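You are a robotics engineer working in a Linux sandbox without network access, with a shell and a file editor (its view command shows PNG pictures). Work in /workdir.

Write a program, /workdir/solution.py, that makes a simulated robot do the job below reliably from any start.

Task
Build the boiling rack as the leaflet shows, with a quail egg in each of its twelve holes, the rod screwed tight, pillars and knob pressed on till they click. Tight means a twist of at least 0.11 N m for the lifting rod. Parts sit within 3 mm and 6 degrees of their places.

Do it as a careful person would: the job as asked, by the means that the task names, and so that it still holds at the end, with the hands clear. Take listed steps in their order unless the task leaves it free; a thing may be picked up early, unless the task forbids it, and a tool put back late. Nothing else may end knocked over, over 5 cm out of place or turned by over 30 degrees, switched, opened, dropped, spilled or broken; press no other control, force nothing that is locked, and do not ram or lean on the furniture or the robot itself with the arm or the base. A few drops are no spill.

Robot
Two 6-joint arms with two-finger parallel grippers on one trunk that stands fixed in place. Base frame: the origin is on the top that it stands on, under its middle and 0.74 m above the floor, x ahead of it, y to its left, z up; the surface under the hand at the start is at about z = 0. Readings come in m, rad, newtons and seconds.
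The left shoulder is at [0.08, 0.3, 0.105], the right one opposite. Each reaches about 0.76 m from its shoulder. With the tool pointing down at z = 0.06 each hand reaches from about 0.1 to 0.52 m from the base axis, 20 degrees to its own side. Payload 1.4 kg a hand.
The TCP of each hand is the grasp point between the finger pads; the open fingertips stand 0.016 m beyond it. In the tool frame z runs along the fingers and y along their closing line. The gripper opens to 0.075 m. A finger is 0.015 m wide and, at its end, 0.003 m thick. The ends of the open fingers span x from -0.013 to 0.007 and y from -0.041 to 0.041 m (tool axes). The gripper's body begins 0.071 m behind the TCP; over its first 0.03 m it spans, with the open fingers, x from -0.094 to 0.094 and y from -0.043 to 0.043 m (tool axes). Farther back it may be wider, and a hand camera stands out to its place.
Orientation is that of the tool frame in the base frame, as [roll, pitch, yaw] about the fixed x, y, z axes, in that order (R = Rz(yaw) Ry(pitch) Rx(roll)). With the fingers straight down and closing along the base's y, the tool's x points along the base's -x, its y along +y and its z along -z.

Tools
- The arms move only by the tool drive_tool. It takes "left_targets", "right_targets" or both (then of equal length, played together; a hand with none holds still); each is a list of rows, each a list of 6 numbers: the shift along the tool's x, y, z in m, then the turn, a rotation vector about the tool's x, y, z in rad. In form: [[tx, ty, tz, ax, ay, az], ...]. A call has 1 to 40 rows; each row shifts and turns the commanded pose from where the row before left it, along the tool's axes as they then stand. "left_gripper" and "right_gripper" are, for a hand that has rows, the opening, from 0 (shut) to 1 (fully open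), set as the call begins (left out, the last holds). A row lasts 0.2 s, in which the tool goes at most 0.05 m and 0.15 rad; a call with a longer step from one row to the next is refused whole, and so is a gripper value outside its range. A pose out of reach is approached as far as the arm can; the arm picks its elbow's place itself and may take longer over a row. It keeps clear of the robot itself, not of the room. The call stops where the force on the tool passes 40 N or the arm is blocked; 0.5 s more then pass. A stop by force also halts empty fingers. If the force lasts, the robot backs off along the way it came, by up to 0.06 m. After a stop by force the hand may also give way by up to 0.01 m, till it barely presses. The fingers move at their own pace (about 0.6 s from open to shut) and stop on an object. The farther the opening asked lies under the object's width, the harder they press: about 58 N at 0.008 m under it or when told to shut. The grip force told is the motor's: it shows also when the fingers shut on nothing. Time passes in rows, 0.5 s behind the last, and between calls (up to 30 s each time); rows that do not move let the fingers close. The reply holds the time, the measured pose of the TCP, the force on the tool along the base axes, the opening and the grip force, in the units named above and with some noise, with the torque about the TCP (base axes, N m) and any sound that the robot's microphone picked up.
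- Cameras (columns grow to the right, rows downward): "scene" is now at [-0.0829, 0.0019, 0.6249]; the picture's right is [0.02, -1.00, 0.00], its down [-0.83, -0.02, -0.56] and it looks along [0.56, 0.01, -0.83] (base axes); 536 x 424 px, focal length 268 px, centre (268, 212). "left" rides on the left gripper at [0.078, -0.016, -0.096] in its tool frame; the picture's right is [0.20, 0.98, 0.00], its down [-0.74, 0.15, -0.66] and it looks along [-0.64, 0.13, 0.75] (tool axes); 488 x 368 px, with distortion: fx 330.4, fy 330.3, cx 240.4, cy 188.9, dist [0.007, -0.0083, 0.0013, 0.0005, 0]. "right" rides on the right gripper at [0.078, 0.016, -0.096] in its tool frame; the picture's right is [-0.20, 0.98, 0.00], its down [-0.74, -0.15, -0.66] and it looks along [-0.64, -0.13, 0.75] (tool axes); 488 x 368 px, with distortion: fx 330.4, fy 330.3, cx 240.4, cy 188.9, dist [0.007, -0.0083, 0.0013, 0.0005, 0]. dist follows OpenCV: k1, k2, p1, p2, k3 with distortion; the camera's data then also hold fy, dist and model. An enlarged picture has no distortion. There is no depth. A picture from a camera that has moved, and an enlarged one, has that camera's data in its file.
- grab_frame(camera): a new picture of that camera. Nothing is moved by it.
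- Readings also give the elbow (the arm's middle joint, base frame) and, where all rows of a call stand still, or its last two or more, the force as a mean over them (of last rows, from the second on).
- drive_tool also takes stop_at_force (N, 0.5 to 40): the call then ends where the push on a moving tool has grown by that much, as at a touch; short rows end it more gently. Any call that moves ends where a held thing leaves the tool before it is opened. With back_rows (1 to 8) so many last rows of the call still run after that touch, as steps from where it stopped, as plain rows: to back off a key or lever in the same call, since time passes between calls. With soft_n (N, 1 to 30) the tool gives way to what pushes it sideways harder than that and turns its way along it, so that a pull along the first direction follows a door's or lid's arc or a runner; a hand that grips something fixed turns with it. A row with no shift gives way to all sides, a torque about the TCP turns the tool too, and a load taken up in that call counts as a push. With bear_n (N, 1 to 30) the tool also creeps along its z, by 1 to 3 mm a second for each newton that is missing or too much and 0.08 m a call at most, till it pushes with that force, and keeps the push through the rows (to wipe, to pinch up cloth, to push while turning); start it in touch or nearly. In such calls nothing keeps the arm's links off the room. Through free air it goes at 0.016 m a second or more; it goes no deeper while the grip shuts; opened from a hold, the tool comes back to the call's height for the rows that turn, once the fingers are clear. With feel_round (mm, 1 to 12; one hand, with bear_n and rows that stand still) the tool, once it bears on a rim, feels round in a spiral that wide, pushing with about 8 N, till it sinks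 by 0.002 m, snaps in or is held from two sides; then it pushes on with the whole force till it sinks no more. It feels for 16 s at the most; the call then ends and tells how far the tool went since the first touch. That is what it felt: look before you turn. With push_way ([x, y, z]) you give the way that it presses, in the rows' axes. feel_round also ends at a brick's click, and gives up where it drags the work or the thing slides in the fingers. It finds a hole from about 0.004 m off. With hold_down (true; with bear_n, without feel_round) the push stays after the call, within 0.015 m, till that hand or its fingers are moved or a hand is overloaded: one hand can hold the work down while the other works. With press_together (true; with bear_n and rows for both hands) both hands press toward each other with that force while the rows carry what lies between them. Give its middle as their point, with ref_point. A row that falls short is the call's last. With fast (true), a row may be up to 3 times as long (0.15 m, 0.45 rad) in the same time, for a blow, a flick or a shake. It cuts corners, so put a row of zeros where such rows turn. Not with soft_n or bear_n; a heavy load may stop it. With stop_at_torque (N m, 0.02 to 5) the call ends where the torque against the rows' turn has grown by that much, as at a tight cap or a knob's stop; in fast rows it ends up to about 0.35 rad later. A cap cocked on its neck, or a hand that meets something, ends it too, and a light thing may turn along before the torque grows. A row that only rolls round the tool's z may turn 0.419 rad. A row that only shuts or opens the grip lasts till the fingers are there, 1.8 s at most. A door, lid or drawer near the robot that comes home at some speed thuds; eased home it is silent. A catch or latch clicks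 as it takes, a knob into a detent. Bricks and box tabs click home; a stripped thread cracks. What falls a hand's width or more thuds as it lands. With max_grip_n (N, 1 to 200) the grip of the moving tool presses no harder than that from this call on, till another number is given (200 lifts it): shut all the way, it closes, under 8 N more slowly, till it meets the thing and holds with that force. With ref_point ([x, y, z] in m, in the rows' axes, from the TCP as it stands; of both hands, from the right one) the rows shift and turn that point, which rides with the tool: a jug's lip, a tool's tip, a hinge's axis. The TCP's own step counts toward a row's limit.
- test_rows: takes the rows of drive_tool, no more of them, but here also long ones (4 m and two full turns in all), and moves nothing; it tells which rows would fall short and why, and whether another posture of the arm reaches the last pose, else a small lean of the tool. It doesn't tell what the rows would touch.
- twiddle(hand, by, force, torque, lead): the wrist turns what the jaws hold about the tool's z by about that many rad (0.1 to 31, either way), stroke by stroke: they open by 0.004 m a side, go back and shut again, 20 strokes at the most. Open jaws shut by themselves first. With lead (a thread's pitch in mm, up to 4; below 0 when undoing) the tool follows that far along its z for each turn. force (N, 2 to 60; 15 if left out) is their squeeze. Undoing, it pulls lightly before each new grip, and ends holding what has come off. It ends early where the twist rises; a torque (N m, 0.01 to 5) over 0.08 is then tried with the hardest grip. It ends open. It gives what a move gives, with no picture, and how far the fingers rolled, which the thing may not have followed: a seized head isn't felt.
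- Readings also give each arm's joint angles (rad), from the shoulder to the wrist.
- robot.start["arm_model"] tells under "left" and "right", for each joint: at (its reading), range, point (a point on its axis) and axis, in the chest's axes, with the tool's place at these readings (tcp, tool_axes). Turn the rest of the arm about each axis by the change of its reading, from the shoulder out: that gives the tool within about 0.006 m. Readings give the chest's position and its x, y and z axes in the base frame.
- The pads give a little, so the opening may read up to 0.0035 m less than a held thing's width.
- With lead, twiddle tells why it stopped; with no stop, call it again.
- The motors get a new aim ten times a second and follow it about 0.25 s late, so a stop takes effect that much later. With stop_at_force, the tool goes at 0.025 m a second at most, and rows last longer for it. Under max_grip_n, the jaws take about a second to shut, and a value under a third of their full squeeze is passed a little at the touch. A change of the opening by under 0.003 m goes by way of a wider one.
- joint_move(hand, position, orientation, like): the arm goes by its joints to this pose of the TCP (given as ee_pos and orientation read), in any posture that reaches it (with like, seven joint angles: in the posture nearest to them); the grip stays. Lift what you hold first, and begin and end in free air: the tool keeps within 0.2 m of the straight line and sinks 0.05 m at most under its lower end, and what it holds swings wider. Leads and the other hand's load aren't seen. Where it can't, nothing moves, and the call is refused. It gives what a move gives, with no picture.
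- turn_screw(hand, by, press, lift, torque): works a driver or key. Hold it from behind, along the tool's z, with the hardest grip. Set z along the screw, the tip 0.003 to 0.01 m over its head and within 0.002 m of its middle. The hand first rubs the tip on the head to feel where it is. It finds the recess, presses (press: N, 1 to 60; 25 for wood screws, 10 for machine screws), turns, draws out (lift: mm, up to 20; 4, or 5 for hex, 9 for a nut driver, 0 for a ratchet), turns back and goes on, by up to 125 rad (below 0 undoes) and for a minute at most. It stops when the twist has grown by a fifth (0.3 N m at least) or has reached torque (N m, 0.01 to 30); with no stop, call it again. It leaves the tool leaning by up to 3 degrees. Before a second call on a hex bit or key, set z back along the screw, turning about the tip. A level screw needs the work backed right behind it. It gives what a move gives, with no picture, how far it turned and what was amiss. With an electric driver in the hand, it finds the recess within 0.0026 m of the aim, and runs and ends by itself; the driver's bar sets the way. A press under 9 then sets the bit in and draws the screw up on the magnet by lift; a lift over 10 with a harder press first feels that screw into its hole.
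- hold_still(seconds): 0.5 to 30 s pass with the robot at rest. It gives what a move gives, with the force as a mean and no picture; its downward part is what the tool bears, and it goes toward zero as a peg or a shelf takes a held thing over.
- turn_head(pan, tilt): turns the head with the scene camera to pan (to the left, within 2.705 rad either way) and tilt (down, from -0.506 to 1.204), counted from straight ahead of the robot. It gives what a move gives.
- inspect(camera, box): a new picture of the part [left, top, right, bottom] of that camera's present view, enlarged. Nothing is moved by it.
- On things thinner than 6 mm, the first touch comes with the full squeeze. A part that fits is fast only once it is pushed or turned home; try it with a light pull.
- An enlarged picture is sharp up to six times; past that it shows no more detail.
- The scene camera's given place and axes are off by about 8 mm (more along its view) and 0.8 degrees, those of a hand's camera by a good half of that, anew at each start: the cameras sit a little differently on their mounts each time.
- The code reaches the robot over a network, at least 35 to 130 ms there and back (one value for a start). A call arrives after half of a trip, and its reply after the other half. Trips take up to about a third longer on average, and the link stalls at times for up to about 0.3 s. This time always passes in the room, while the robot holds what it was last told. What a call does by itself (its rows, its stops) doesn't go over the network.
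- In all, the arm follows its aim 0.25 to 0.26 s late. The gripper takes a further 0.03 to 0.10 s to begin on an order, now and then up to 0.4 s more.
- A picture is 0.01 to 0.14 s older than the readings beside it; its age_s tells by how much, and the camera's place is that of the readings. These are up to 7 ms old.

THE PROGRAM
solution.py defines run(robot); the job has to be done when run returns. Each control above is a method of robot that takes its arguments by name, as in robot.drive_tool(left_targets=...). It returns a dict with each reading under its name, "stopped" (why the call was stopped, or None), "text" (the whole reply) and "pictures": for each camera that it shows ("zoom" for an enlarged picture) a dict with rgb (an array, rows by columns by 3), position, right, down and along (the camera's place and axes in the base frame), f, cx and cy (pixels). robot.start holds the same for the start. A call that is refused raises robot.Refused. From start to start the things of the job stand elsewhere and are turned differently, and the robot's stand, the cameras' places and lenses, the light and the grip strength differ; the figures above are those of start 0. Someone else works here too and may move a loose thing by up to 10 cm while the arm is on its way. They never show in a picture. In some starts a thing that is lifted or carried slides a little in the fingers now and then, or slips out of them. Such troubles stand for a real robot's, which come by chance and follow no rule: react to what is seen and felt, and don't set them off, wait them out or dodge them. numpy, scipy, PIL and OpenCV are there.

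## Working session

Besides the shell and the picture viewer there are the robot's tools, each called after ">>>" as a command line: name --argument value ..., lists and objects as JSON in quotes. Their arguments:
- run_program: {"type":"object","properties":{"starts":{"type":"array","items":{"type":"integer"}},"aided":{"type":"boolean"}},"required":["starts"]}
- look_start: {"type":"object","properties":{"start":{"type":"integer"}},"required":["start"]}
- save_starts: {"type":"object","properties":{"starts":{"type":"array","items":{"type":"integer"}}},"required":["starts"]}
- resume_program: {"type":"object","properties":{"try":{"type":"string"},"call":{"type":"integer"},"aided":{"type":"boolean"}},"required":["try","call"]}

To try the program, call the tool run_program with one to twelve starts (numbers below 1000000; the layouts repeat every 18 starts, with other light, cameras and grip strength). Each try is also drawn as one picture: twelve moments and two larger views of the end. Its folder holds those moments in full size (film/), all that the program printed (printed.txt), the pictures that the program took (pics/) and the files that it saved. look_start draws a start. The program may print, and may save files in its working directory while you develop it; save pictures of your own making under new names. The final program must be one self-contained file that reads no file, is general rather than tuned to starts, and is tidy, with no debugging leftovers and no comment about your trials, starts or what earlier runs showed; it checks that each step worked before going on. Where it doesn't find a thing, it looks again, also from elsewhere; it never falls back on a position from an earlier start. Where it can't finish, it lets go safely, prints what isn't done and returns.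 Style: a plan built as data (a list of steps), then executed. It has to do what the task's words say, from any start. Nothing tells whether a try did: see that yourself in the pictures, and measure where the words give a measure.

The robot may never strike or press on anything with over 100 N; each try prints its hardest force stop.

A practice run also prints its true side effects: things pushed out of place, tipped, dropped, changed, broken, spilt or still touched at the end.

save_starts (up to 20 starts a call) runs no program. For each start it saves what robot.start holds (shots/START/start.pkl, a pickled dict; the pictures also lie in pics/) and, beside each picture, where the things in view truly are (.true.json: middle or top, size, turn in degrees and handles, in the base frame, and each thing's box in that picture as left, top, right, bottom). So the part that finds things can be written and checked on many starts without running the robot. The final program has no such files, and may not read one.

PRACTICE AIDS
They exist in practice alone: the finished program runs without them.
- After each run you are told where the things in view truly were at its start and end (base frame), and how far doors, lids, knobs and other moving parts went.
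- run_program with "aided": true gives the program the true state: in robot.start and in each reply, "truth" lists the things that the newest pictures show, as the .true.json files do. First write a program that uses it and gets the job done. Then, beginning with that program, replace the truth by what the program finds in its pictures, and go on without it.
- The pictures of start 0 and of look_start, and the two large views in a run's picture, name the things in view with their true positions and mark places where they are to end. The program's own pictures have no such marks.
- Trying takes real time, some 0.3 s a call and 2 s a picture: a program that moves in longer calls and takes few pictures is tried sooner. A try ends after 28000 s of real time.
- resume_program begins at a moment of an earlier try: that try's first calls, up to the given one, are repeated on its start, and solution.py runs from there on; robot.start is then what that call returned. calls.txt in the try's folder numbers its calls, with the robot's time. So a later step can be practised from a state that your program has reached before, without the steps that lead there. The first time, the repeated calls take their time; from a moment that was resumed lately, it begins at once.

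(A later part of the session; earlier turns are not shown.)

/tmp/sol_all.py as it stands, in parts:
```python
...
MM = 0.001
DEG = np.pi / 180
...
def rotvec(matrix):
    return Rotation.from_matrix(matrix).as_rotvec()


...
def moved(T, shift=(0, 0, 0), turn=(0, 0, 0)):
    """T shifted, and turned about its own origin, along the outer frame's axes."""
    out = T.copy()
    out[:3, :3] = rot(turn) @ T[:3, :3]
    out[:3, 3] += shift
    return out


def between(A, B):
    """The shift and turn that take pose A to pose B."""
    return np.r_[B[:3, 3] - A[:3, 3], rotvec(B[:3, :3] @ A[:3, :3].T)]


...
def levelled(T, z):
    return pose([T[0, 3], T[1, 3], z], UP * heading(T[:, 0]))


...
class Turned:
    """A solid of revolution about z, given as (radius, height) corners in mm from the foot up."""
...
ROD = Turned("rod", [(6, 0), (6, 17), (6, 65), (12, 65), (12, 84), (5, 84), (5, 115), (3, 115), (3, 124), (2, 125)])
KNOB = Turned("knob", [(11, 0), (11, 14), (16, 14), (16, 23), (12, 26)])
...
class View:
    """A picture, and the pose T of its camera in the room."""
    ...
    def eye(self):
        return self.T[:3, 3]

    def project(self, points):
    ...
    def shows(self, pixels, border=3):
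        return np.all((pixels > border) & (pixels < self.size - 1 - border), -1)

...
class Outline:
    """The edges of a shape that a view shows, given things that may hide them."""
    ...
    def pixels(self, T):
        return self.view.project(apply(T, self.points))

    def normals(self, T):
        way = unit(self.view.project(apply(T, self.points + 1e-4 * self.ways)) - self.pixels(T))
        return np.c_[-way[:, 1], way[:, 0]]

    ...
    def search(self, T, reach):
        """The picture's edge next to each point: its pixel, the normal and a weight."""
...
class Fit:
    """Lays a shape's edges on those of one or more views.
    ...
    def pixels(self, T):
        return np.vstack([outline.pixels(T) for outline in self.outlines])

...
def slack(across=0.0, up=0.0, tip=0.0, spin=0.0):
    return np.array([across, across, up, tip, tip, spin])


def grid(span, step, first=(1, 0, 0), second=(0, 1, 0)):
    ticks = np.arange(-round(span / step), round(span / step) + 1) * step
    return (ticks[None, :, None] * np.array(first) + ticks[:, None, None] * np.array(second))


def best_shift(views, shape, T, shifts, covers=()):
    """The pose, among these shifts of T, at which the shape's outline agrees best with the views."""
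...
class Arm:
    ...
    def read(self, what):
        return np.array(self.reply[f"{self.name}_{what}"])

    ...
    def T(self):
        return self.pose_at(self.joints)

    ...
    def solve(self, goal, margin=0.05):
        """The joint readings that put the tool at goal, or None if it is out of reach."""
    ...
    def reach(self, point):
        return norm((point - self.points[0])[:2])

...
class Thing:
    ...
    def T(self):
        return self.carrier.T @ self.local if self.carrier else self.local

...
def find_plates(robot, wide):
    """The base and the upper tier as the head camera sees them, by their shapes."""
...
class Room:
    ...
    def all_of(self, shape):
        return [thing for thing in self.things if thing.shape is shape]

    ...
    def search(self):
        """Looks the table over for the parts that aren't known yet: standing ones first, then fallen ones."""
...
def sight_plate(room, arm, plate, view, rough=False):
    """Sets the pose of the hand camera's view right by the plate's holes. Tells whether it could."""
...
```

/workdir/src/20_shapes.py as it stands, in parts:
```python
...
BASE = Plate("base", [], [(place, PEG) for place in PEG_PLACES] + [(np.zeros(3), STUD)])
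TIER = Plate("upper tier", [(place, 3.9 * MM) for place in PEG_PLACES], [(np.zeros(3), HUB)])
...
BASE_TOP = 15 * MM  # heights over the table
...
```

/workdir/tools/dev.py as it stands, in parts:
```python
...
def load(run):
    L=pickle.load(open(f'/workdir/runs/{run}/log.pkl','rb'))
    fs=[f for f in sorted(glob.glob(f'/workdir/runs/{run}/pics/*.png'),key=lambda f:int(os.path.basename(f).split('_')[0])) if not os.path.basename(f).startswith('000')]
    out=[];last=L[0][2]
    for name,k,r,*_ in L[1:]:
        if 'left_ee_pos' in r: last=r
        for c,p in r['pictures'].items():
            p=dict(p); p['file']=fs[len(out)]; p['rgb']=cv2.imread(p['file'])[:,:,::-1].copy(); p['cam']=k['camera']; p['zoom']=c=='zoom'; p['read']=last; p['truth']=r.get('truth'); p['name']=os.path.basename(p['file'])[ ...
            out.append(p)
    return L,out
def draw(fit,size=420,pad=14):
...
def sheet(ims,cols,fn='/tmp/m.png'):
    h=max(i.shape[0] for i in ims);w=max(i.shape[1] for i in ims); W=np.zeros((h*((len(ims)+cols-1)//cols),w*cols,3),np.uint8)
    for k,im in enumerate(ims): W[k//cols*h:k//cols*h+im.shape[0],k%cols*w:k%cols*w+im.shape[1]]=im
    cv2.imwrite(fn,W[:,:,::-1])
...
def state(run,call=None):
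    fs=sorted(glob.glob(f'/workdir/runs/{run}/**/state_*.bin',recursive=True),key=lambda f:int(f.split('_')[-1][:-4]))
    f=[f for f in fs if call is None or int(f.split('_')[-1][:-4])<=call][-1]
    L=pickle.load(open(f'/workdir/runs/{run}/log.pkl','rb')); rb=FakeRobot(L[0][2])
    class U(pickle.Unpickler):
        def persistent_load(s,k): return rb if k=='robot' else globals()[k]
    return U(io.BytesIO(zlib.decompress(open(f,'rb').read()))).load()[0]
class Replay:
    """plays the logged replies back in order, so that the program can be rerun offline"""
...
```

>>> run_program --starts '[0,5]' --aided true

```text
start 0: the program ran to its end; ended at 99 s after 101 calls; force stops 0; side effects: none; picture: runs/006_start0/film.png
truly, at the start (base frame, m): egg rack base middle [0.277, 0.055, 0.016], turned -95.0 degrees; upper egg tier middle [0.396, 0.265, 0.01], turned 102.0 degrees; fresh quail egg middle [0.164, 0.29, 0.023], turned 133.0 degrees; fresh quail egg middle [0.213, 0.296, 0.023], turned 145.0 degrees; fresh quail egg middle [0.169, 0.24, 0.023], turned 56.0 degrees; fresh quail egg middle [0.219, 0.246, 0.023], turned -171.0 degrees; fresh quail egg middle [0.175, 0.191, 0.023], turned 12.0 degrees; fresh quail egg middle [0.225, 0.196, 0.023], turned -140.0 degrees; fresh quail egg middle [0.138, -0.108, 0.023], turned 4.0 degrees; fresh quail egg middle [0.187, -0.101, 0.023], turned 10.0 degrees; fresh quail egg middle [0.145, -0.157, 0.023], turned 13.0 degrees; fresh quail egg middle [0.194, -0.15, 0.023], turned 119.0 degrees; fresh quail egg middle [0.152, -0.207, 0.023], turned -132.0 degrees; fresh quail egg middle [0.201, -0.2, 0.023], turned 69.0 degrees; rack pillar middle [0.478, 0.031, 0.028], turned 116.0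 degrees; rack pillar middle [0.443, -0.104, 0.036], turned -7.0 degrees
truly, at the end (base frame, m): egg rack base middle [0.277, 0.055, 0.016], turned -95.0 degrees; upper egg tier middle [0.396, 0.265, 0.01], turned 102.0 degrees; fresh quail egg middle [0.164, 0.29, 0.023], turned 133.0 degrees; fresh quail egg middle [0.213, 0.296, 0.023], turned 145.0 degrees; fresh quail egg middle [0.169, 0.24, 0.023], turned 56.0 degrees; fresh quail egg middle [0.219, 0.246, 0.023], turned -171.0 degrees; fresh quail egg middle [0.175, 0.191, 0.023], turned 12.0 degrees; fresh quail egg middle [0.225, 0.196, 0.023], turned -140.0 degrees; fresh quail egg middle [0.138, -0.108, 0.023], turned 4.0 degrees; fresh quail egg middle [0.187, -0.101, 0.023], turned 10.0 degrees; fresh quail egg middle [0.145, -0.157, 0.023], turned 13.0 degrees; fresh quail egg middle [0.194, -0.15, 0.023], turned 119.0 degrees; fresh quail egg middle [0.152, -0.207, 0.023], turned -132.0 degrees; fresh quail egg middle [0.201, -0.2, 0.023], turned 69.0 degrees; rack pillar middle [0.478, 0.031, 0.028], turned 116.0 degrees; rack pillar middle [0.443, -0.104, 0.036], turned -7.0 degrees

start 5: the program ran to its end; ended at 133 s after 115 calls; force stops 0; side effects: none; picture: runs/006_start5/film.png
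truly, at the start (base frame, m): egg rack base middle [0.345, -0.244, 0.016], turned -94.0 degrees; upper egg tier middle [0.433, -0.02, 0.01], turned -89.0 degrees; fresh quail egg middle [0.147, -0.037, 0.023], turned 94.0 degrees; fresh quail egg middle [0.189, -0.064, 0.023], turned 106.0 degrees; fresh quail egg middle [0.12, -0.079, 0.023], turned 17.0 degrees; fresh quail egg middle [0.162, -0.106, 0.023], turned 150.0 degrees; fresh quail egg middle [0.093, -0.121, 0.023], turned -27.0 degrees; fresh quail egg middle [0.136, -0.148, 0.023], turned -179.0 degrees; fresh quail egg middle [0.158, -0.421, 0.023], turned 6.0 degrees; fresh quail egg middle [0.207, -0.412, 0.023], turned 12.0 degrees; fresh quail egg middle [0.167, -0.47, 0.023], turned 16.0 degrees; fresh quail egg middle [0.216, -0.461, 0.023], turned 121.0 degrees; fresh quail egg middle [0.176, -0.519, 0.023], turned -130.0 degrees; fresh quail egg middle [0.225, -0.51, 0.023], turned 71.0 degrees; rack pillar middle [0.444, -0.533, 0.036], turned 77.0 degrees; rack pillar middle [0.299, -0.385, 0.028], turned 45.0 degrees
truly, at the end (base frame, m): egg rack base middle [0.345, -0.244, 0.016], turned -94.0 degrees; upper egg tier middle [0.433, -0.02, 0.01], turned -89.0 degrees; fresh quail egg middle [0.147, -0.037, 0.023], turned 94.0 degrees; fresh quail egg middle [0.189, -0.064, 0.023], turned 106.0 degrees; fresh quail egg middle [0.12, -0.079, 0.023], turned 17.0 degrees; fresh quail egg middle [0.162, -0.106, 0.023], turned 150.0 degrees; fresh quail egg middle [0.093, -0.121, 0.023], turned -27.0 degrees; fresh quail egg middle [0.136, -0.148, 0.023], turned -179.0 degrees; fresh quail egg middle [0.158, -0.421, 0.023], turned 6.0 degrees; fresh quail egg middle [0.207, -0.412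, 0.023], turned 12.0 degrees; fresh quail egg middle [0.167, -0.47, 0.023], turned 16.0 degrees; fresh quail egg middle [0.216, -0.461, 0.023], turned 121.0 degrees; fresh quail egg middle [0.176, -0.519, 0.023], turned -130.0 degrees; fresh quail egg middle [0.225, -0.51, 0.023], turned 71.0 degrees; rack pillar middle [0.444, -0.533, 0.036], turned 77.0 degrees; rack pillar middle [0.299, -0.385, 0.028], turned 45.0 degrees
```

```bash
cd /workdir; ls runs/006_start0; cut -c1-260 runs/006_start0/printed.txt; cut -c1-260 runs/006_start5/printed.txt
```

```text
calls.txt
film
film.png
log.pkl
pics
printed.txt
solution.py
state_101.bin
state_39.bin
  15: candidate pillar [ 441.32 -114.21    0.  ] score 0.448 share 0.911 144 agree 0.48
  16: candidate pillar [469.7   21.28  -0.  ] score 0.373 share 0.871 135 agree 0.461
  17: candidate pillar [ 263.99 -243.87   -0.  ] score 0.371 share 0.912 165 agree 0.486
  18: candidate pillar [ 491.9  -314.69   -0.  ] score 0.273 share 0.458 71 agree 0.189
  19: candidate pillar [334.21 471.27   0.  ] score 0.239 share 0.32 54 agree 0.208
  20: candidate pillar [ 429.32 -278.74   -0.  ] score 0.237 share 0.411 65 agree 0.236
  21: candidate pillar [380.69 496.26   0.  ] score 0.234 share 0.416 67 agree 0.2
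  22: candidate rod [311.96 465.32   8.  ] score 0.299 share 0.202 67 agree 0.186
  23: candidate rod [ 413.97 -270.79    8.  ] score 0.272 share 0.556 175 agree 0.408
  24: candidate rod [258.85 402.16   8.  ] score 0.24 share 0.242 83 agree 0.138
  25: candidate rod [385.2  482.12   8.  ] score 0.211 share 0.253 79 agree 0.191
  26: candidate knob [ 544.99 -233.32   -0.  ] score 0.436 share 0.882 157 agree 0.573
  27: candidate egg [ 137.53 -166.99    6.  ] score 0.624 share 0.746 53 agree 0.577
  28: candidate egg [ 187.49 -159.71    6.  ] score 0.617 share 0.75 51 agree 0.559
  29: candidate egg [ 130.57 -116.99    6.  ] score 0.563 share 0.764 55 agree 0.553
  30: candidate egg [163.22 233.46   6.  ] score 0.544 share 0.739 51 agree 0.536
  31: candidate egg [ 180.31 -110.06    6.  ] score 0.531 share 0.676 46 agree 0.507
  32: candidate egg [168.94 183.43   6.  ] score 0.496 share 0.812 56 agree 0.577
  33: candidate egg [ 144.51 -216.59    6.  ] score 0.492 share 0.704 50 agree 0.506
  34: candidate egg [157.42 283.12   6.  ] score 0.489 share 0.529 36 agree 0.451
  35: candidate egg [218.26 187.97   6.  ] score 0.463 share 0.727 48 agree 0.495
  36: candidate egg [ 193.71 -208.98    6.  ] score 0.457 share 0.647 44 agree 0.444
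  37: candidate egg [207.32 288.98   6.  ] score 0.397 share 0.729 43 agree 0.46
  38: candidate egg [212.14 238.66   6.  ] score 0.396 share 0.806 50 agree 0.433
  39: candidate egg [128.54 320.45   6.  ] score 0.305 share 0.227 15 agree 0.253
  39: missing []
  39: viewpoints left 296
  42: sight base share 0.969 379 [10.67  2.51 -2.66  0.91 -1.42 -2.89]
  45: sight upper tier share 1.0 416 [11.08 10.24 -5.5   2.89  0.51 -1.45]
  48: sight upper tier share 1.0 438 [15.78  5.96 -0.29  2.57 -0.25 -2.42]
  51: sight upper tier share 0.982 425 [ 9.14 10.25 -6.14  1.76  0.31 -2.96]
  54: sight base share 0.943 361 [17.49  5.49 -0.56  2.08 -1.66 -1.55]
  57: sight base share 0.997 387 [21.35  3.36  0.1   0.77 -1.78 -2.59]
  60: sight base share 0.987 383 [22.42 -1.12  8.14  0.95 -1.94 -2.26]
  63: sight upper tier share 0.982 384 [ 7.54 17.06 -4.76  2.01  0.13 -2.55]
  66: sight base share 0.983 403 [15.85 14.84  1.32  0.96 -0.69 -3.24]
  69: sight upper tier share 0.944 356 [13.29 15.61  5.31  2.41 -0.16 -2.19]
  69: travel left option 16 cost 1.442
  70: calibrated left misfit [4.02 5.53 1.77 4.22 2.31 4.04 6.39 3.2  3.64 2.23] off [-0.29 -0.66 -0.34 -0.59 -1.83  2.49] sag [ 0.    0.03  0.05  0.11  0.07 -0.  ] shift [-8.76 -3.92  0.89] mount [ 81.83 -21.47 -95.97]
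  70: viewpoints right 184
  73: sight base share 1.0 381 [13.06 17.99  6.9   0.92 -0.06 -2.48]
  76: sight base share 0.995 410 [ 8.97 19.57  7.67  2.24 -0.3  -3.  ]
  79: sight base share 0.986 350 [16.1  13.38  8.99  1.27  0.14 -2.42]
  82: sight base share 0.984 313 [ 9.98 21.69 12.51  3.58 -0.02 -2.78]
  85: sight upper tier share 0.997 396 [12.43 15.88 15.92  2.85  0.75 -2.58]
  88: sight base share 0.907 301 [14.66 13.66 15.47  2.57  0.36 -2.57]
  91: sight base share 0.944 337 [11.31 16.98 10.88  2.46  0.18 -2.63]
  94: sight base share 0.947 359 [ 6.1  17.   15.2   3.73  1.2  -2.38]
  94: travel right option 16 cost 4.397
  97: sight upper tier share 1.0 400 [ 4.21 18.75 15.61  4.09  0.73 -2.49]
  100: sight base share 0.934 367 [ 6.91 18.08  8.53  2.73 -0.27 -3.17]
  101: calibrated right misfit [2.81 1.67 1.89 2.64 3.06 2.58 1.78 2.32 1.78 2.22] off [ 0.09 -0.44 -1.2   2.46  0.88 -3.09] sag [-0.    0.03  0.06  0.06  0.04  0.  ] shift [-2.33 -6.78 -2.86] mount [ 76.51  18.76 -89.86]
real 143 cpu 26 calls 101
                                                                                                                                                                                                                                                                    
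  22: candidate pillar [ 343.23 -477.78   -0.  ] score 0.397 share 0.764 123 agree 0.394
  23: candidate pillar [ 462.75 -532.89    0.  ] score 0.389 share 0.803 118 agree 0.441
  24: candidate pillar [ 310.43 -378.22   -0.  ] score 0.382 share 0.84 142 agree 0.435
  25: candidate pillar [ 23.47 -35.44  -0.  ] score 0.377 share 0.502 113 agree 0.238
  26: candidate pillar [583.9  129.33   0.  ] score 0.297 share 0.365 58 agree 0.217
  27: candidate pillar [639.06 128.2   -0.  ] score 0.286 share 0.218 34 agree 0.167
  28: candidate pillar [381.65 175.08   0.  ] score 0.276 share 0.272 49 agree 0.211
  29: candidate rod [ 10.59 -34.32   8.  ] score 0.258 share 0.383 114 agree 0.191
  30: candidate rod [337.88 167.     8.  ] score 0.244 share 0.15 51 agree 0.116
  31: candidate rod [  96.19 -132.06    8.  ] score 0.233 share 0.46 143 agree 0.169
  32: candidate rod [569.51 119.79   8.  ] score 0.224 share 0.172 55 agree 0.141
  33: candidate rod [604.9  121.74   8.  ] score 0.221 share 0.21 65 agree 0.108
  34: candidate knob [ 349.83 -597.33   -0.  ] score 0.532 share 0.892 173 agree 0.536
  35: candidate egg [ 179.69 -465.78    6.  ] score 0.537 share 0.78 39 agree 0.596
  36: candidate egg [ 105.11 -115.25    6.  ] score 0.53 share 0.903 65 agree 0.558
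  37: candidate egg [ 237.17 -504.83    6.  ] score 0.523 share 0.63 29 agree 0.522
  38: candidate egg [174.1  -99.58   6.  ] score 0.512 share 0.829 58 agree 0.457
  39: candidate egg [132.19 -72.9    6.  ] score 0.508 share 0.764 55 agree 0.55
  40: candidate egg [ 219.05 -405.96    6.  ] score 0.503 share 0.706 36 agree 0.434
  41: candidate egg [158.94 -30.3    6.  ] score 0.478 share 0.736 53 agree 0.521
  42: candidate egg [ 229.47 -456.6     6.  ] score 0.475 share 0.729 35 agree 0.507
  43: candidate egg [ 147.77 -142.17    6.  ] score 0.469 share 0.643 45 agree 0.443
  44: candidate egg [ 188.22 -513.47    6.  ] score 0.456 share 0.646 31 agree 0.44
  45: candidate egg [ 170.59 -416.06    6.  ] score 0.445 share 0.83 44 agree 0.506
  46: candidate egg [201.48 -57.26   6.  ] score 0.414 share 0.754 52 agree 0.449
  47: candidate egg [ 641.8  -587.74    6.  ] score 0.372 share 0.303 10 agree 0.224
  48: candidate egg [ 589.08 -624.69    6.  ] score 0.328 share 0.265 9 agree 0.267
  49: candidate rod [573.71 134.23  12.  ] score 0.316 share 0.32 94 agree 0.187
  50: candidate rod [ 407.95 -580.9    12.  ] score 0.266 share 0.14 39 agree 0.188
  51: candidate rod [49.76 51.31 12.  ] score 0.265 share 0.353 116 agree 0.096
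  52: candidate rod [ 606.2  -569.62   12.  ] score 0.262 share 0.154 38 agree 0.15
  53: candidate rod [369.4  185.34  12.  ] score 0.256 share 0.322 116 agree 0.172
  53: missing ['rod']
  53: viewpoints left 142
  53: travel left option 16 cost 3.397
  56: sight base share 0.991 421 [-2.97  1.24  1.94  1.05  1.13 -0.16]
  59: sight upper tier share 1.0 443 [-5.53  2.29 -0.09  1.23  1.44 -0.19]
  62: sight upper tier share 0.937 328 [-10.11  -1.63  -3.28   0.83   1.79  -0.44]
  65: sight upper tier share 0.571 233 [-11.74   1.45  -6.29   1.09   1.96  -0.43]
  68: sight upper tier share 0.991 428 [-10.63   1.98  -1.32   1.01   2.07  -0.38]
  71: sight base share 0.894 362 [-2.91  3.86 -1.03  1.19  1.26  0.11]
  74: sight upper tier share 0.998 401 [-12.54   3.12 -10.08   1.16   2.02  -0.14]
  77: sight base share 0.951 368 [-9.85  5.94 -0.34  1.13  1.57 -0.32]
  80: sight upper tier share 1.0 401 [-17.72  -2.79  -2.11   0.43   2.3   -0.45]
  83: sight upper tier share 0.995 407 [-14.52  -1.17  -3.29   0.87   1.86  -0.53]
  83: travel left option 16 cost 2.974
  84: calibrated left misfit [3.75 1.95 4.12 2.25 4.46 5.45 2.91 6.27 1.22 3.6 ] off [-0.13 -1.18 -2.77 -1.78  0.53  0.1 ] sag [ 0.    0.06  0.14  0.06 -0.   -0.  ] shift [-1.11  6.72  0.44] mount [ 73.87 -17.5  -91.49]
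  84: viewpoints right 342
  87: sight base share 0.991 420 [-8.86 -8.53 -6.09 -2.63 -1.11  3.12]
  90: sight upper tier share 0.997 380 [-10.21  -2.87  -7.59  -1.67  -2.28   2.93]
  93: sight base share 0.973 392 [-2.56 -3.49  1.43 -2.34 -1.    2.99]
  96: sight base share 0.983 402 [-6.82 -9.79 -2.62 -3.25 -0.73  2.12]
  99: sight upper tier share 1.0 415 [-3.4   0.46  2.2  -1.21 -1.6   2.96]
  102: sight upper tier share 1.0 376 [-0.   -2.4   5.41 -1.03 -2.46  1.64]
  105: sight base share 0.951 368 [ -7.23 -14.59  -4.95  -1.86  -1.28   2.96]
  108: sight upper tier share 0.996 445 [-1.47 -5.41  5.87 -0.96 -1.62  2.71]
  111: sight upper tier share 1.0 389 [-3.02 -3.18  9.11 -1.12 -2.09  2.18]
  114: sight base share 0.957 381 [-4.87 -8.96  4.35 -1.96 -1.13  2.42]
  114: travel right option 16 cost 3.251
  115: calibrated right misfit [1.89 4.75 1.9  2.67 2.5  3.56 2.09 1.62 2.32 1.87] off [-0.51 -0.72 -1.03  0.91 -1.98  2.57] sag [0.   0.03 0.06 0.05 0.   0.  ] shift [13.46  3.08 -2.03] mount [ 79.96  19.82 -95.56]
real 264 cpu 120 calls 115
                                                                                                                                                                                                                                                                    
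```

```bash
cd /workdir && cat > /tmp/t3.py <<'E'
exec(open('/workdir/tools/dev.py').read())
L,P=load('005_start0'); room=state('006_start0'); a=room.arms[1]
D={p['name']:p for p in P}
ims=[]
def hv(n):
    p=D[n]; a=room.arms[p['cam']=='right']; a.reply=p['read']; return View(p,a.T@a.mount)
rod=room.all_of(ROD)[0]
v=hv('008_zoom'); T=best_shift([v],ROD,rod.T,grid(0.01,0.0005)); f=Fit([v],ROD,T,slack(.005,.005,.01)); print(between(rod.T,f.T),f.share); ims+=draw(f,900)
L2,P2=load('006_start0'); p=[p for p in P2 if p['name'].startswith('023')][0]
f=Fit([View(p,room.wide.T)],ROD,rod.T,slack(.005,.0,.0)); ims+=draw(f,900)
sheet([i[:,200:700] for i in ims],2)
E
python3 /tmp/t3.py
```

```text
[-0.003 -0.003 -0.001 -0.012  0.01  -0.   ] 0.5249266862170088Traceback (most recent call last):
  File "/tmp/t3.py", line 9, in <module>
    L2,P2=load('006_start0'); p=[p for p in P2 if p['name'].startswith('023')][0]
                                ~~~~~~~~~~~~~~~~~~~~~~~~~~~~~~~~~~~~~~~~~~~~~~^^^
IndexError: list index out of range
```

View /tmp/m.png

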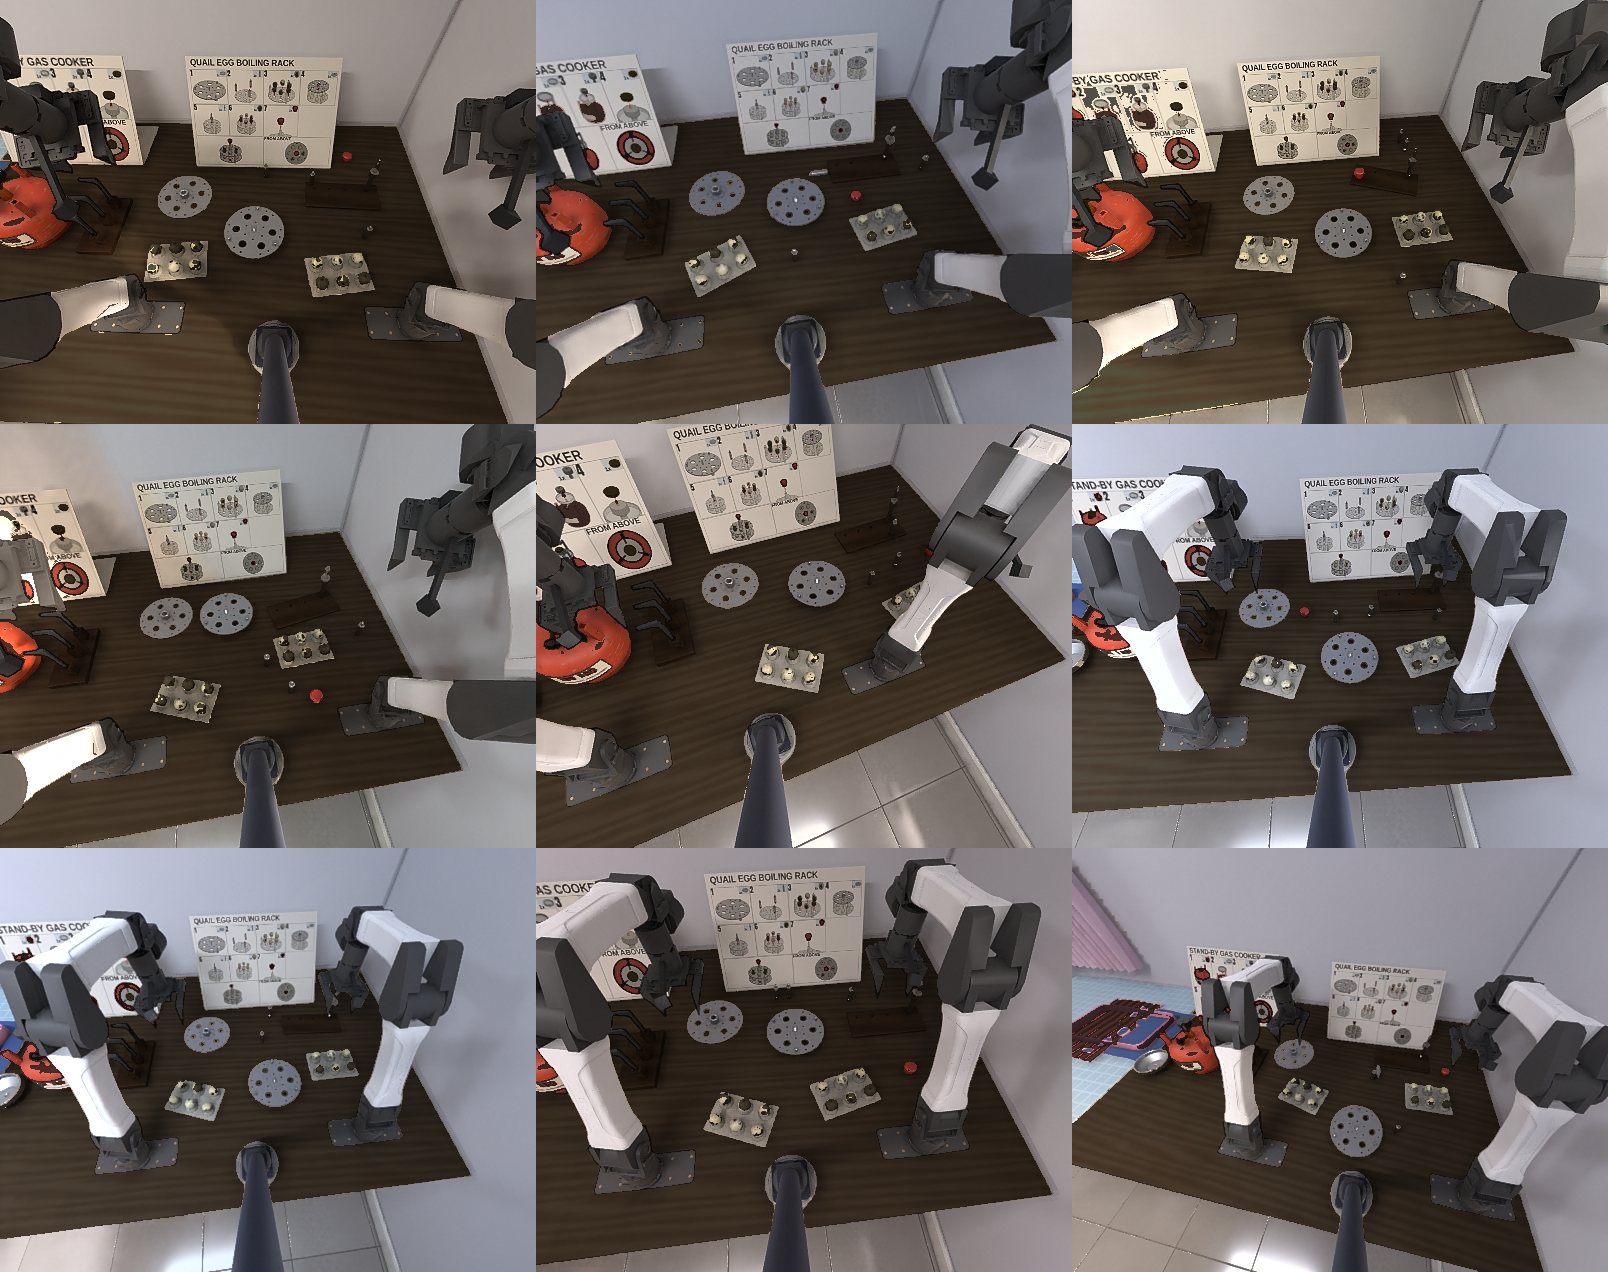

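```bash
cd /workdir && ls runs/006_start0/pics/*.png | xargs -n1 basename | tr '\n' ' '; echo; ls runs/006_start5/pics/*.png | wc -l; head -30 runs/006_start0/calls.txt | cut -c1-150; ls runs/004_start0/pics/*.png | wc -l
```

```text
000_left.png 000_right.png 000_scene.png 003_scene.png 004_zoom.png 005_zoom.png 006_scene.png 007_zoom.png 008_zoom.png 009_zoom.png 010_zoom.png 011_zoom.png 012_zoom.png 013_zoom.png 014_zoom.png 015_zoom.png 016_zoom.png 017_zoom.png 018_zoom.png 019_zoom.png 020_zoom.png 021_zoom.png 022_zoom.png 024_zoom.png 025_zoom.png 026_zoom.png 027_zoom.png 028_zoom.png 029_zoom.png 030_zoom.png 031_zoom.png 032_zoom.png 033_zoom.png 034_zoom.png 035_zoom.png 036_zoom.png 037_zoom.png 039_zoom.png 040_zoom.png 041_zoom.png 045_left.png 048_left.png 052_left.png 055_left.png 059_left.png 062_left.png 066_left.png 070_left.png 073_left.png 077_left.png 082_right.png 085_right.png 089_right.png 092_right.png 096_right.png 099_right.png 103_right.png 106_right.png 110_right.png 113_right.png 
74
1 2.0 s drive_tool
2 4.2 s drive_tool
3 4.3 s grab_frame
4 4.7 s inspect
5 5.1 s inspect
6 5.5 s grab_frame
7 5.7 s inspect
8 5.8 s inspect
9 5.9 s inspect
10 6.0 s inspect
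11 6.1 s inspect
12 6.2 s inspect
13 6.3 s inspect
14 6.5 s inspect
15 8.4 s inspect
16 8.7 s inspect
17 8.9 s inspect
18 9.1 s inspect
19 9.3 s inspect
20 9.5 s inspect
21 9.7 s inspect
22 11.7 s inspect
23 11.9 s inspect
24 12.1 s inspect
25 12.3 s inspect
26 13.8 s inspect
27 14.8 s inspect
28 15.0 s inspect
29 15.2 s inspect
30 15.4 s inspect
97
```

```bash
cd /workdir && python3 - <<'E'
p='tools/dev.py'; s=open(p).read()
s=s.replace("    for name,k,r,*_ in L[1:]:\n        if 'left_ee_pos'","    for call,(name,k,r,*_) in enumerate(L[1:],1):\n        if 'left_ee_pos'").replace("p['cam']=k['camera'];","p['cam']=k['camera']; p['call']=call;")
s+="if os.path.exists('/tmp/m.png'): os.remove('/tmp/m.png')\n"
open(p,'w').write(s)
E
sed -i "s/p\['name'\].startswith('023')/p['call']==23/" /tmp/t3.py && python3 /tmp/t3.py
```

```text
[-0.003 -0.003 -0.001 -0.012  0.01  -0.   ] 0.5249266862170088
```

View /tmp/m.png

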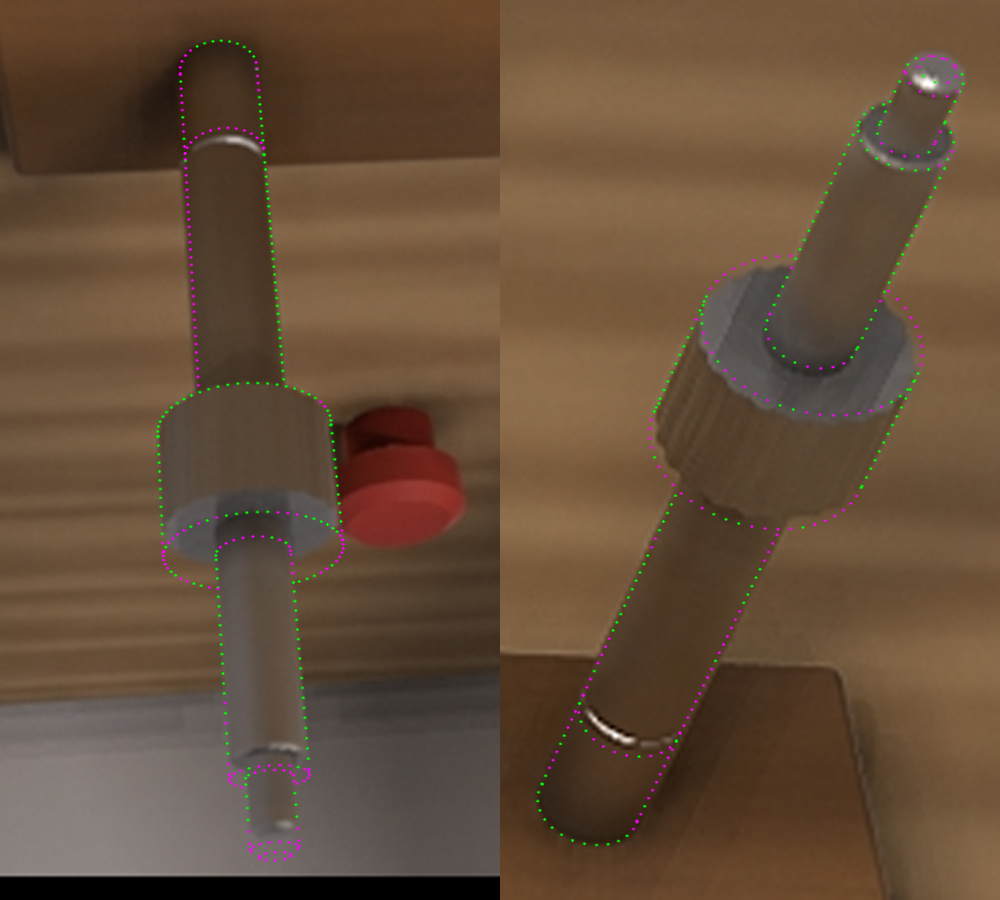

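```bash
cd /workdir && cat > tools/refine.py <<'E'
def refine(make,p0,sig,cases,rounds=4,reach=(5,4,3,2,2,2)):
    """cases: list of (views,T,slack,covers)"""
    p=np.array(p0,float); Ts=[c[1] for c in cases]; T0=list(Ts); n=len(p)
    for it in range(rounds):
        sh=make(p); tg=[]
        for i,(views,_,sl,cov) in enumerate(cases):
            if it==0: Ts[i]=Fit(views,sh,Ts[i],sl,cov).T
            tg.append([])
            for v in views:
                t,nn,w=Outline(v,sh,Ts[i],cov,2).search(Ts[i],reach[it]); tg[-1].append((t[w>0],nn[w>0],np.sqrt(w[w>0])))
        def res(x):
            sh=make(p0+x[:n]*sig); out=[x[:n]]
            for i,(views,_,sl,cov) in enumerate(cases):
                d=x[n+5*i:n+5*i+5]*1e-3; T=moved(Ts[i],d[:3],np.r_[d[3:],0]); out.append(between(T0[i],T)[:5]/np.maximum(sl[:5],1e-5)*.3)
                for v,(t,nn,w) in zip(views,tg[i]):
                    o=Outline(v,sh,T,(),2); u=o.pixels(T); N=o.normals(T)
                    f=lambda N: 4*np.c_[N[:,0]**2-N[:,1]**2,2*N[:,0]*N[:,1]]
                    j=cKDTree(np.c_[u,f(N)]).query(np.c_[t,f(nn)])[1]
                    out.append(w*np.sum((t-u[j])*N[j],1)*np.sign(np.sum(N[j]*nn,1)))
            return np.concatenate(out)
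        x=np.r_[(p-p0)/sig,np.zeros(5*len(cases))]
        for k in range(3):
            r=res(x); J=np.array([(res(x+0.03*e)-r)/0.03 for e in np.eye(len(x))]).T
            W=1/(1+(r/(reach[it]/3))**2)**2; W[:n]=1; W*= (abs(J).max(1)<60)|(np.count_nonzero(abs(J)>1e-3,axis=1)==1)
            x=x-np.linalg.solve(J.T@(J*W[:,None])+1e-6*np.eye(len(x)),J.T@(W*r))
        r=res(x); p=p0+x[:n]*sig
        for i in range(len(cases)): d=x[n+5*i:n+5*i+5]*1e-3; Ts[i]=moved(Ts[i],d[:3],np.r_[d[3:],0])
        print(p,'med',np.median(abs(r)).round(3))
    return make(p),Ts
E
cat > /tmp/t3.py <<'E'
exec(open('/workdir/tools/dev.py').read());exec(open('/workdir/tools/refine.py').read())
L,P=load('005_start0'); room=state('006_start0'); L2,P2=load('006_start0')
D={p['name']:p for p in P}; S={p['call']:View(p,room.wide.T) for p in P2}
def hv(n):
    p=D[n]; a=room.arms[p['cam']=='right']; a.reply=p['read']; return View(p,a.T@a.mount)
ims=[]
rod=room.all_of(ROD)[0]
mk=lambda p:Turned('rod',[(p[0],0),(p[0],p[1]),(p[0],p[2]),(p[3],p[2]),(p[3],p[4]),(p[5],p[4]),(p[5],p[6]),(3,p[6]),(3,124),(2,125)])
p0=np.array([6,18.5,66.3,11.8,82.3,5,114.6]); v=hv('008_zoom')
T=best_shift([v],mk(p0),rod.T,grid(0.01,0.0005))
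cases=[([v],T,slack(.005,.005,.005),()),([S[23]],rod.T,slack(.005,.001,.001),())]
sh,Ts=refine(mk,p0,np.ones(7),cases)
for c,T in zip(cases,Ts): f=Fit(c[0],sh,T,c[2],reach=.5*MM); print(f.share,between(rod.T,T)*1e3); ims+=draw(f,400)
kn=room.all_of(KNOB)[0]
mk=lambda p:Turned('k',[(p[0],0),(p[0],p[1]),(16,p[1]),(16,p[2]),(p[3],26)]); p0=np.array([11,14,23,12.])
v=hv('011_zoom'); T=best_shift([v],KNOB,kn.T,grid(0.01,0.0003)); v2=hv('008_zoom'); T2=best_shift([v2],KNOB,kn.T,grid(0.015,0.0005))
cases=[([v],T,slack(.005,.005,.005),()),([S[26]],kn.T,slack(.005,.001,.001),())]
sh,Ts=refine(mk,p0,np.ones(4),cases)
for c,T in zip(cases,Ts): f=Fit(c[0],sh,T,c[2],reach=.5*MM); print(f.share,between(kn.T,T)*1e3); ims+=draw(f,400)
sheet(ims,4)
E
time python3 /tmp/t3.py
```

```text
[  6.41   18.965  66.1    11.92   81.998   4.969 114.655] med 0.209
[  6.436  18.923  66.086  11.952  82.      4.986 114.753] med 0.192
[  6.456  18.875  66.019  12.014  81.941   5.007 114.812] med 0.189
[  6.472  18.832  65.955  12.072  81.879   5.027 114.864] med 0.185
0.8626865671641791 [  0.612  -3.672  -4.75  -16.644  14.127   0.112]
0.9198717948717948 [ 6.464 -3.666 -7.782  7.295 15.873  0.008]
[10.96  13.971 22.972 11.993] med 0.134
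[10.95  13.968 22.973 11.995] med 0.125
[10.953 13.965 22.973 11.996] med 0.124
[10.951 13.961 22.974 11.996] med 0.121
0.9035433070866141 [ -0.161  -2.495  -6.237 -15.18    4.765  -0.01 ]
0.8932584269662921 [ 3.239 -1.203 -3.11  -0.695 -0.543  0.   ]
real	0m3.712s
user	0m3.693s
sys	0m0.188s
```

View /tmp/m.png

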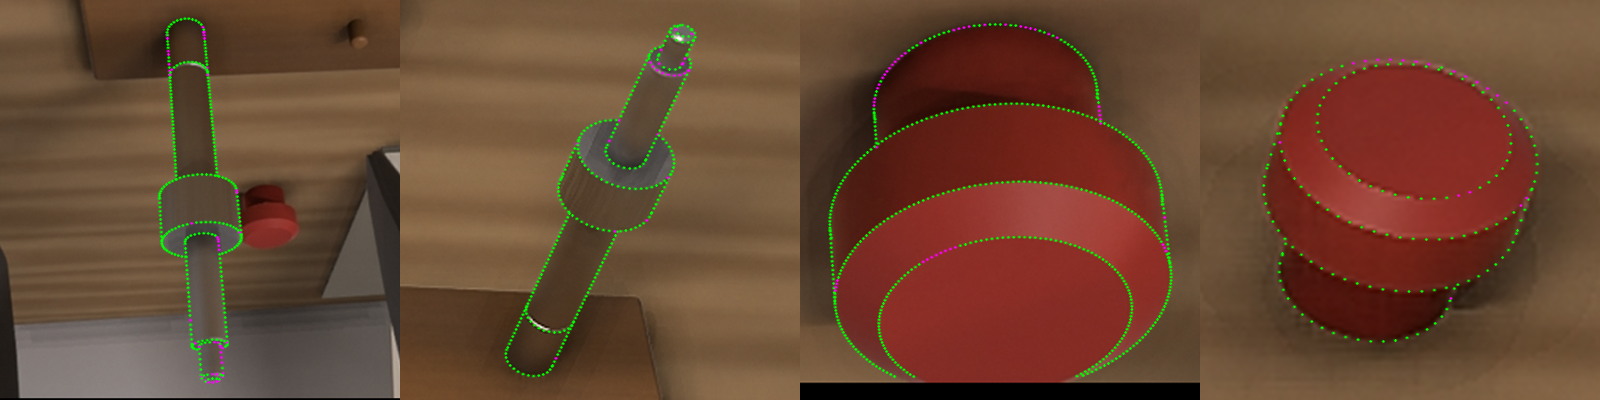

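```bash
cd /workdir && sed -i 's/^ROD = .*/ROD = Turned("rod", [(6.5, 0), (6.5, 19), (6.5, 66), (12, 66), (12, 82), (5, 82), (5, 115), (3, 115), (3, 124), (2, 125)])/' src/20_shapes.py && cat > /tmp/t4.py <<'E'
exec(open('/workdir/tools/dev.py').read())
for run in ('006_start0','006_start5'):
    rb=Replay(run,2); room=state(run)
    wide=View(rb.grab_frame()['pictures']['scene']); pl=find_plates(rb,wide)
    C=levelled(pl[BASE],BASE_TOP)@inv(pl[BASE]); print('corr',rotvec(C[:3,:3])/DEG,'base',pl[BASE][:3,3],'tier',(C@pl[TIER])[:3,3]*1e3,(C@pl[TIER])[:3,2]/DEG)
    th={}
    for _,_,r in rb.L:
        for t in r.get('truth') or []:
            if 'fresh' not in t['name']: th[t['name'],tuple(t['centre'])]=t
    for k,t in th.items(): print(k,t['size'],t['yaw'])
    S={i:View(r['pictures']['zoom'],room.wide.T) for i,(n,k,r) in enumerate(rb.L) if n=='inspect'}
    for t in room.things[2:7]:
        v=max([v for v in S.values() if v.shows(v.project(t.middle),100)],key=lambda v:v.focal[0])
        f=Fit([v],t.shape,t.T,slack(.02,.02,.02),reach=3*MM);f=Fit([v],t.shape,f.T,slack(.02,.02,.02)); print(t.shape.name,f.T[:3,3]*1e3,f.T[:2,2]/DEG,f.share)
E
python3 /tmp/t4.py
```

```text
corr [ 0.233  0.05  -0.   ] base [0.269 0.046 0.018] tier [388.369 255.677   2.881] [ 0.025  0.018 57.296]
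('egg rack base', (0.277, 0.055, 0.016)) [0.156, 0.154, 0.031] -95.0
('upper egg tier', (0.396, 0.265, 0.01)) [0.156, 0.154, 0.02] 102.0
('rack pillar', (0.478, 0.031, 0.028)) [0.014, 0.014, 0.056] 116.0
('rack pillar', (0.443, -0.104, 0.036)) [0.014, 0.014, 0.056] -7.0
pillar [ 264.08  -243.944    0.076] [-0.36   0.277] 0.8950276243093923
pillar [ 440.741 -114.109    0.488] [ 0.682 -0.079] 0.9177215189873418
pillar [471.03   21.305  -1.351] [-0.303  0.082] 0.896774193548387
rod [ 418.65  -273.475    2.443] [ 0.671 -0.297] 0.9238095238095239
knob [ 549.109 -234.876   -3.887] [-0.244  0.195] 0.8820224719101124
corr [-0.035  0.888  0.003] base [ 0.356 -0.237  0.021] tier [443.81  -12.396   2.922] [-0.012  0.006 57.296]
('egg rack base', (0.345, -0.244, 0.016)) [0.156, 0.154, 0.031] -94.0
('upper egg tier', (0.433, -0.02, 0.01)) [0.156, 0.154, 0.02] -89.0
('rack pillar', (0.444, -0.533, 0.036)) [0.014, 0.014, 0.056] 77.0
('rack pillar', (0.299, -0.385, 0.028)) [0.014, 0.014, 0.056] 45.0
pillar [ 311.815 -379.44    -1.937] [-0.527  0.338] 0.8493975903614458
pillar [ 457.17  -527.671    6.326] [-0.211  0.17 ] 0.8435374149659864
pillar [ 347.705 -482.452   -6.413] [ 0.068 -0.198] 0.8322981366459627
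knob [ 353.905 -602.727   -5.537] [-0.182  0.343] 0.9322916666666666
egg [ 106.777 -116.109    1.143] [-0.325  0.332] 0.9166666666666666
```

```bash
cd /workdir && cat > /tmp/t5.py <<'E'
exec(open('/workdir/tools/dev.py').read())
dbg=lambda *a:None
room=state('006_start0'); out={}
for run in ('006_start0','004_start0'):
    L,P=load(run)
    for a in room.arms:
        rows=[]
        for p in [p for p in P if p['cam']==a.name and not p['zoom']][:18]:
            for b in room.arms: b.reply=p['read']
            v=View(p,a.T@a.mount)
            if sight_plate(room,a,room.base,v) or sight_plate(room,a,room.tier,v):
                rows.append(between(a.T,v.T@inv(a.mount))*[1e3,1e3,1e3,57.3,57.3,57.3])
        rows=np.array(rows); print(run,a.name,len(rows),'mean',rows.mean(0),'std',rows.std(0))
E
python3 /tmp/t5.py
```

```text
006_start0 left 10 mean [-0.433  0.985  0.873  0.125 -0.143 -0.014] std [0.939 2.089 1.466 0.299 0.233 0.205]
006_start0 right 10 mean [-0.265 -1.482  1.968 -0.02  -0.033 -0.012] std [1.496 0.802 0.761 0.109 0.076 0.184]
004_start0 left 18 mean [-0.839  1.558  0.623  0.333  0.03   0.148] std [1.203 0.918 0.858 0.193 0.11  0.172]
004_start0 right 17 mean [-0.781 -0.669  1.986 -0.126 -0.03  -0.142] std [1.539 0.462 0.729 0.139 0.075 0.121]
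```

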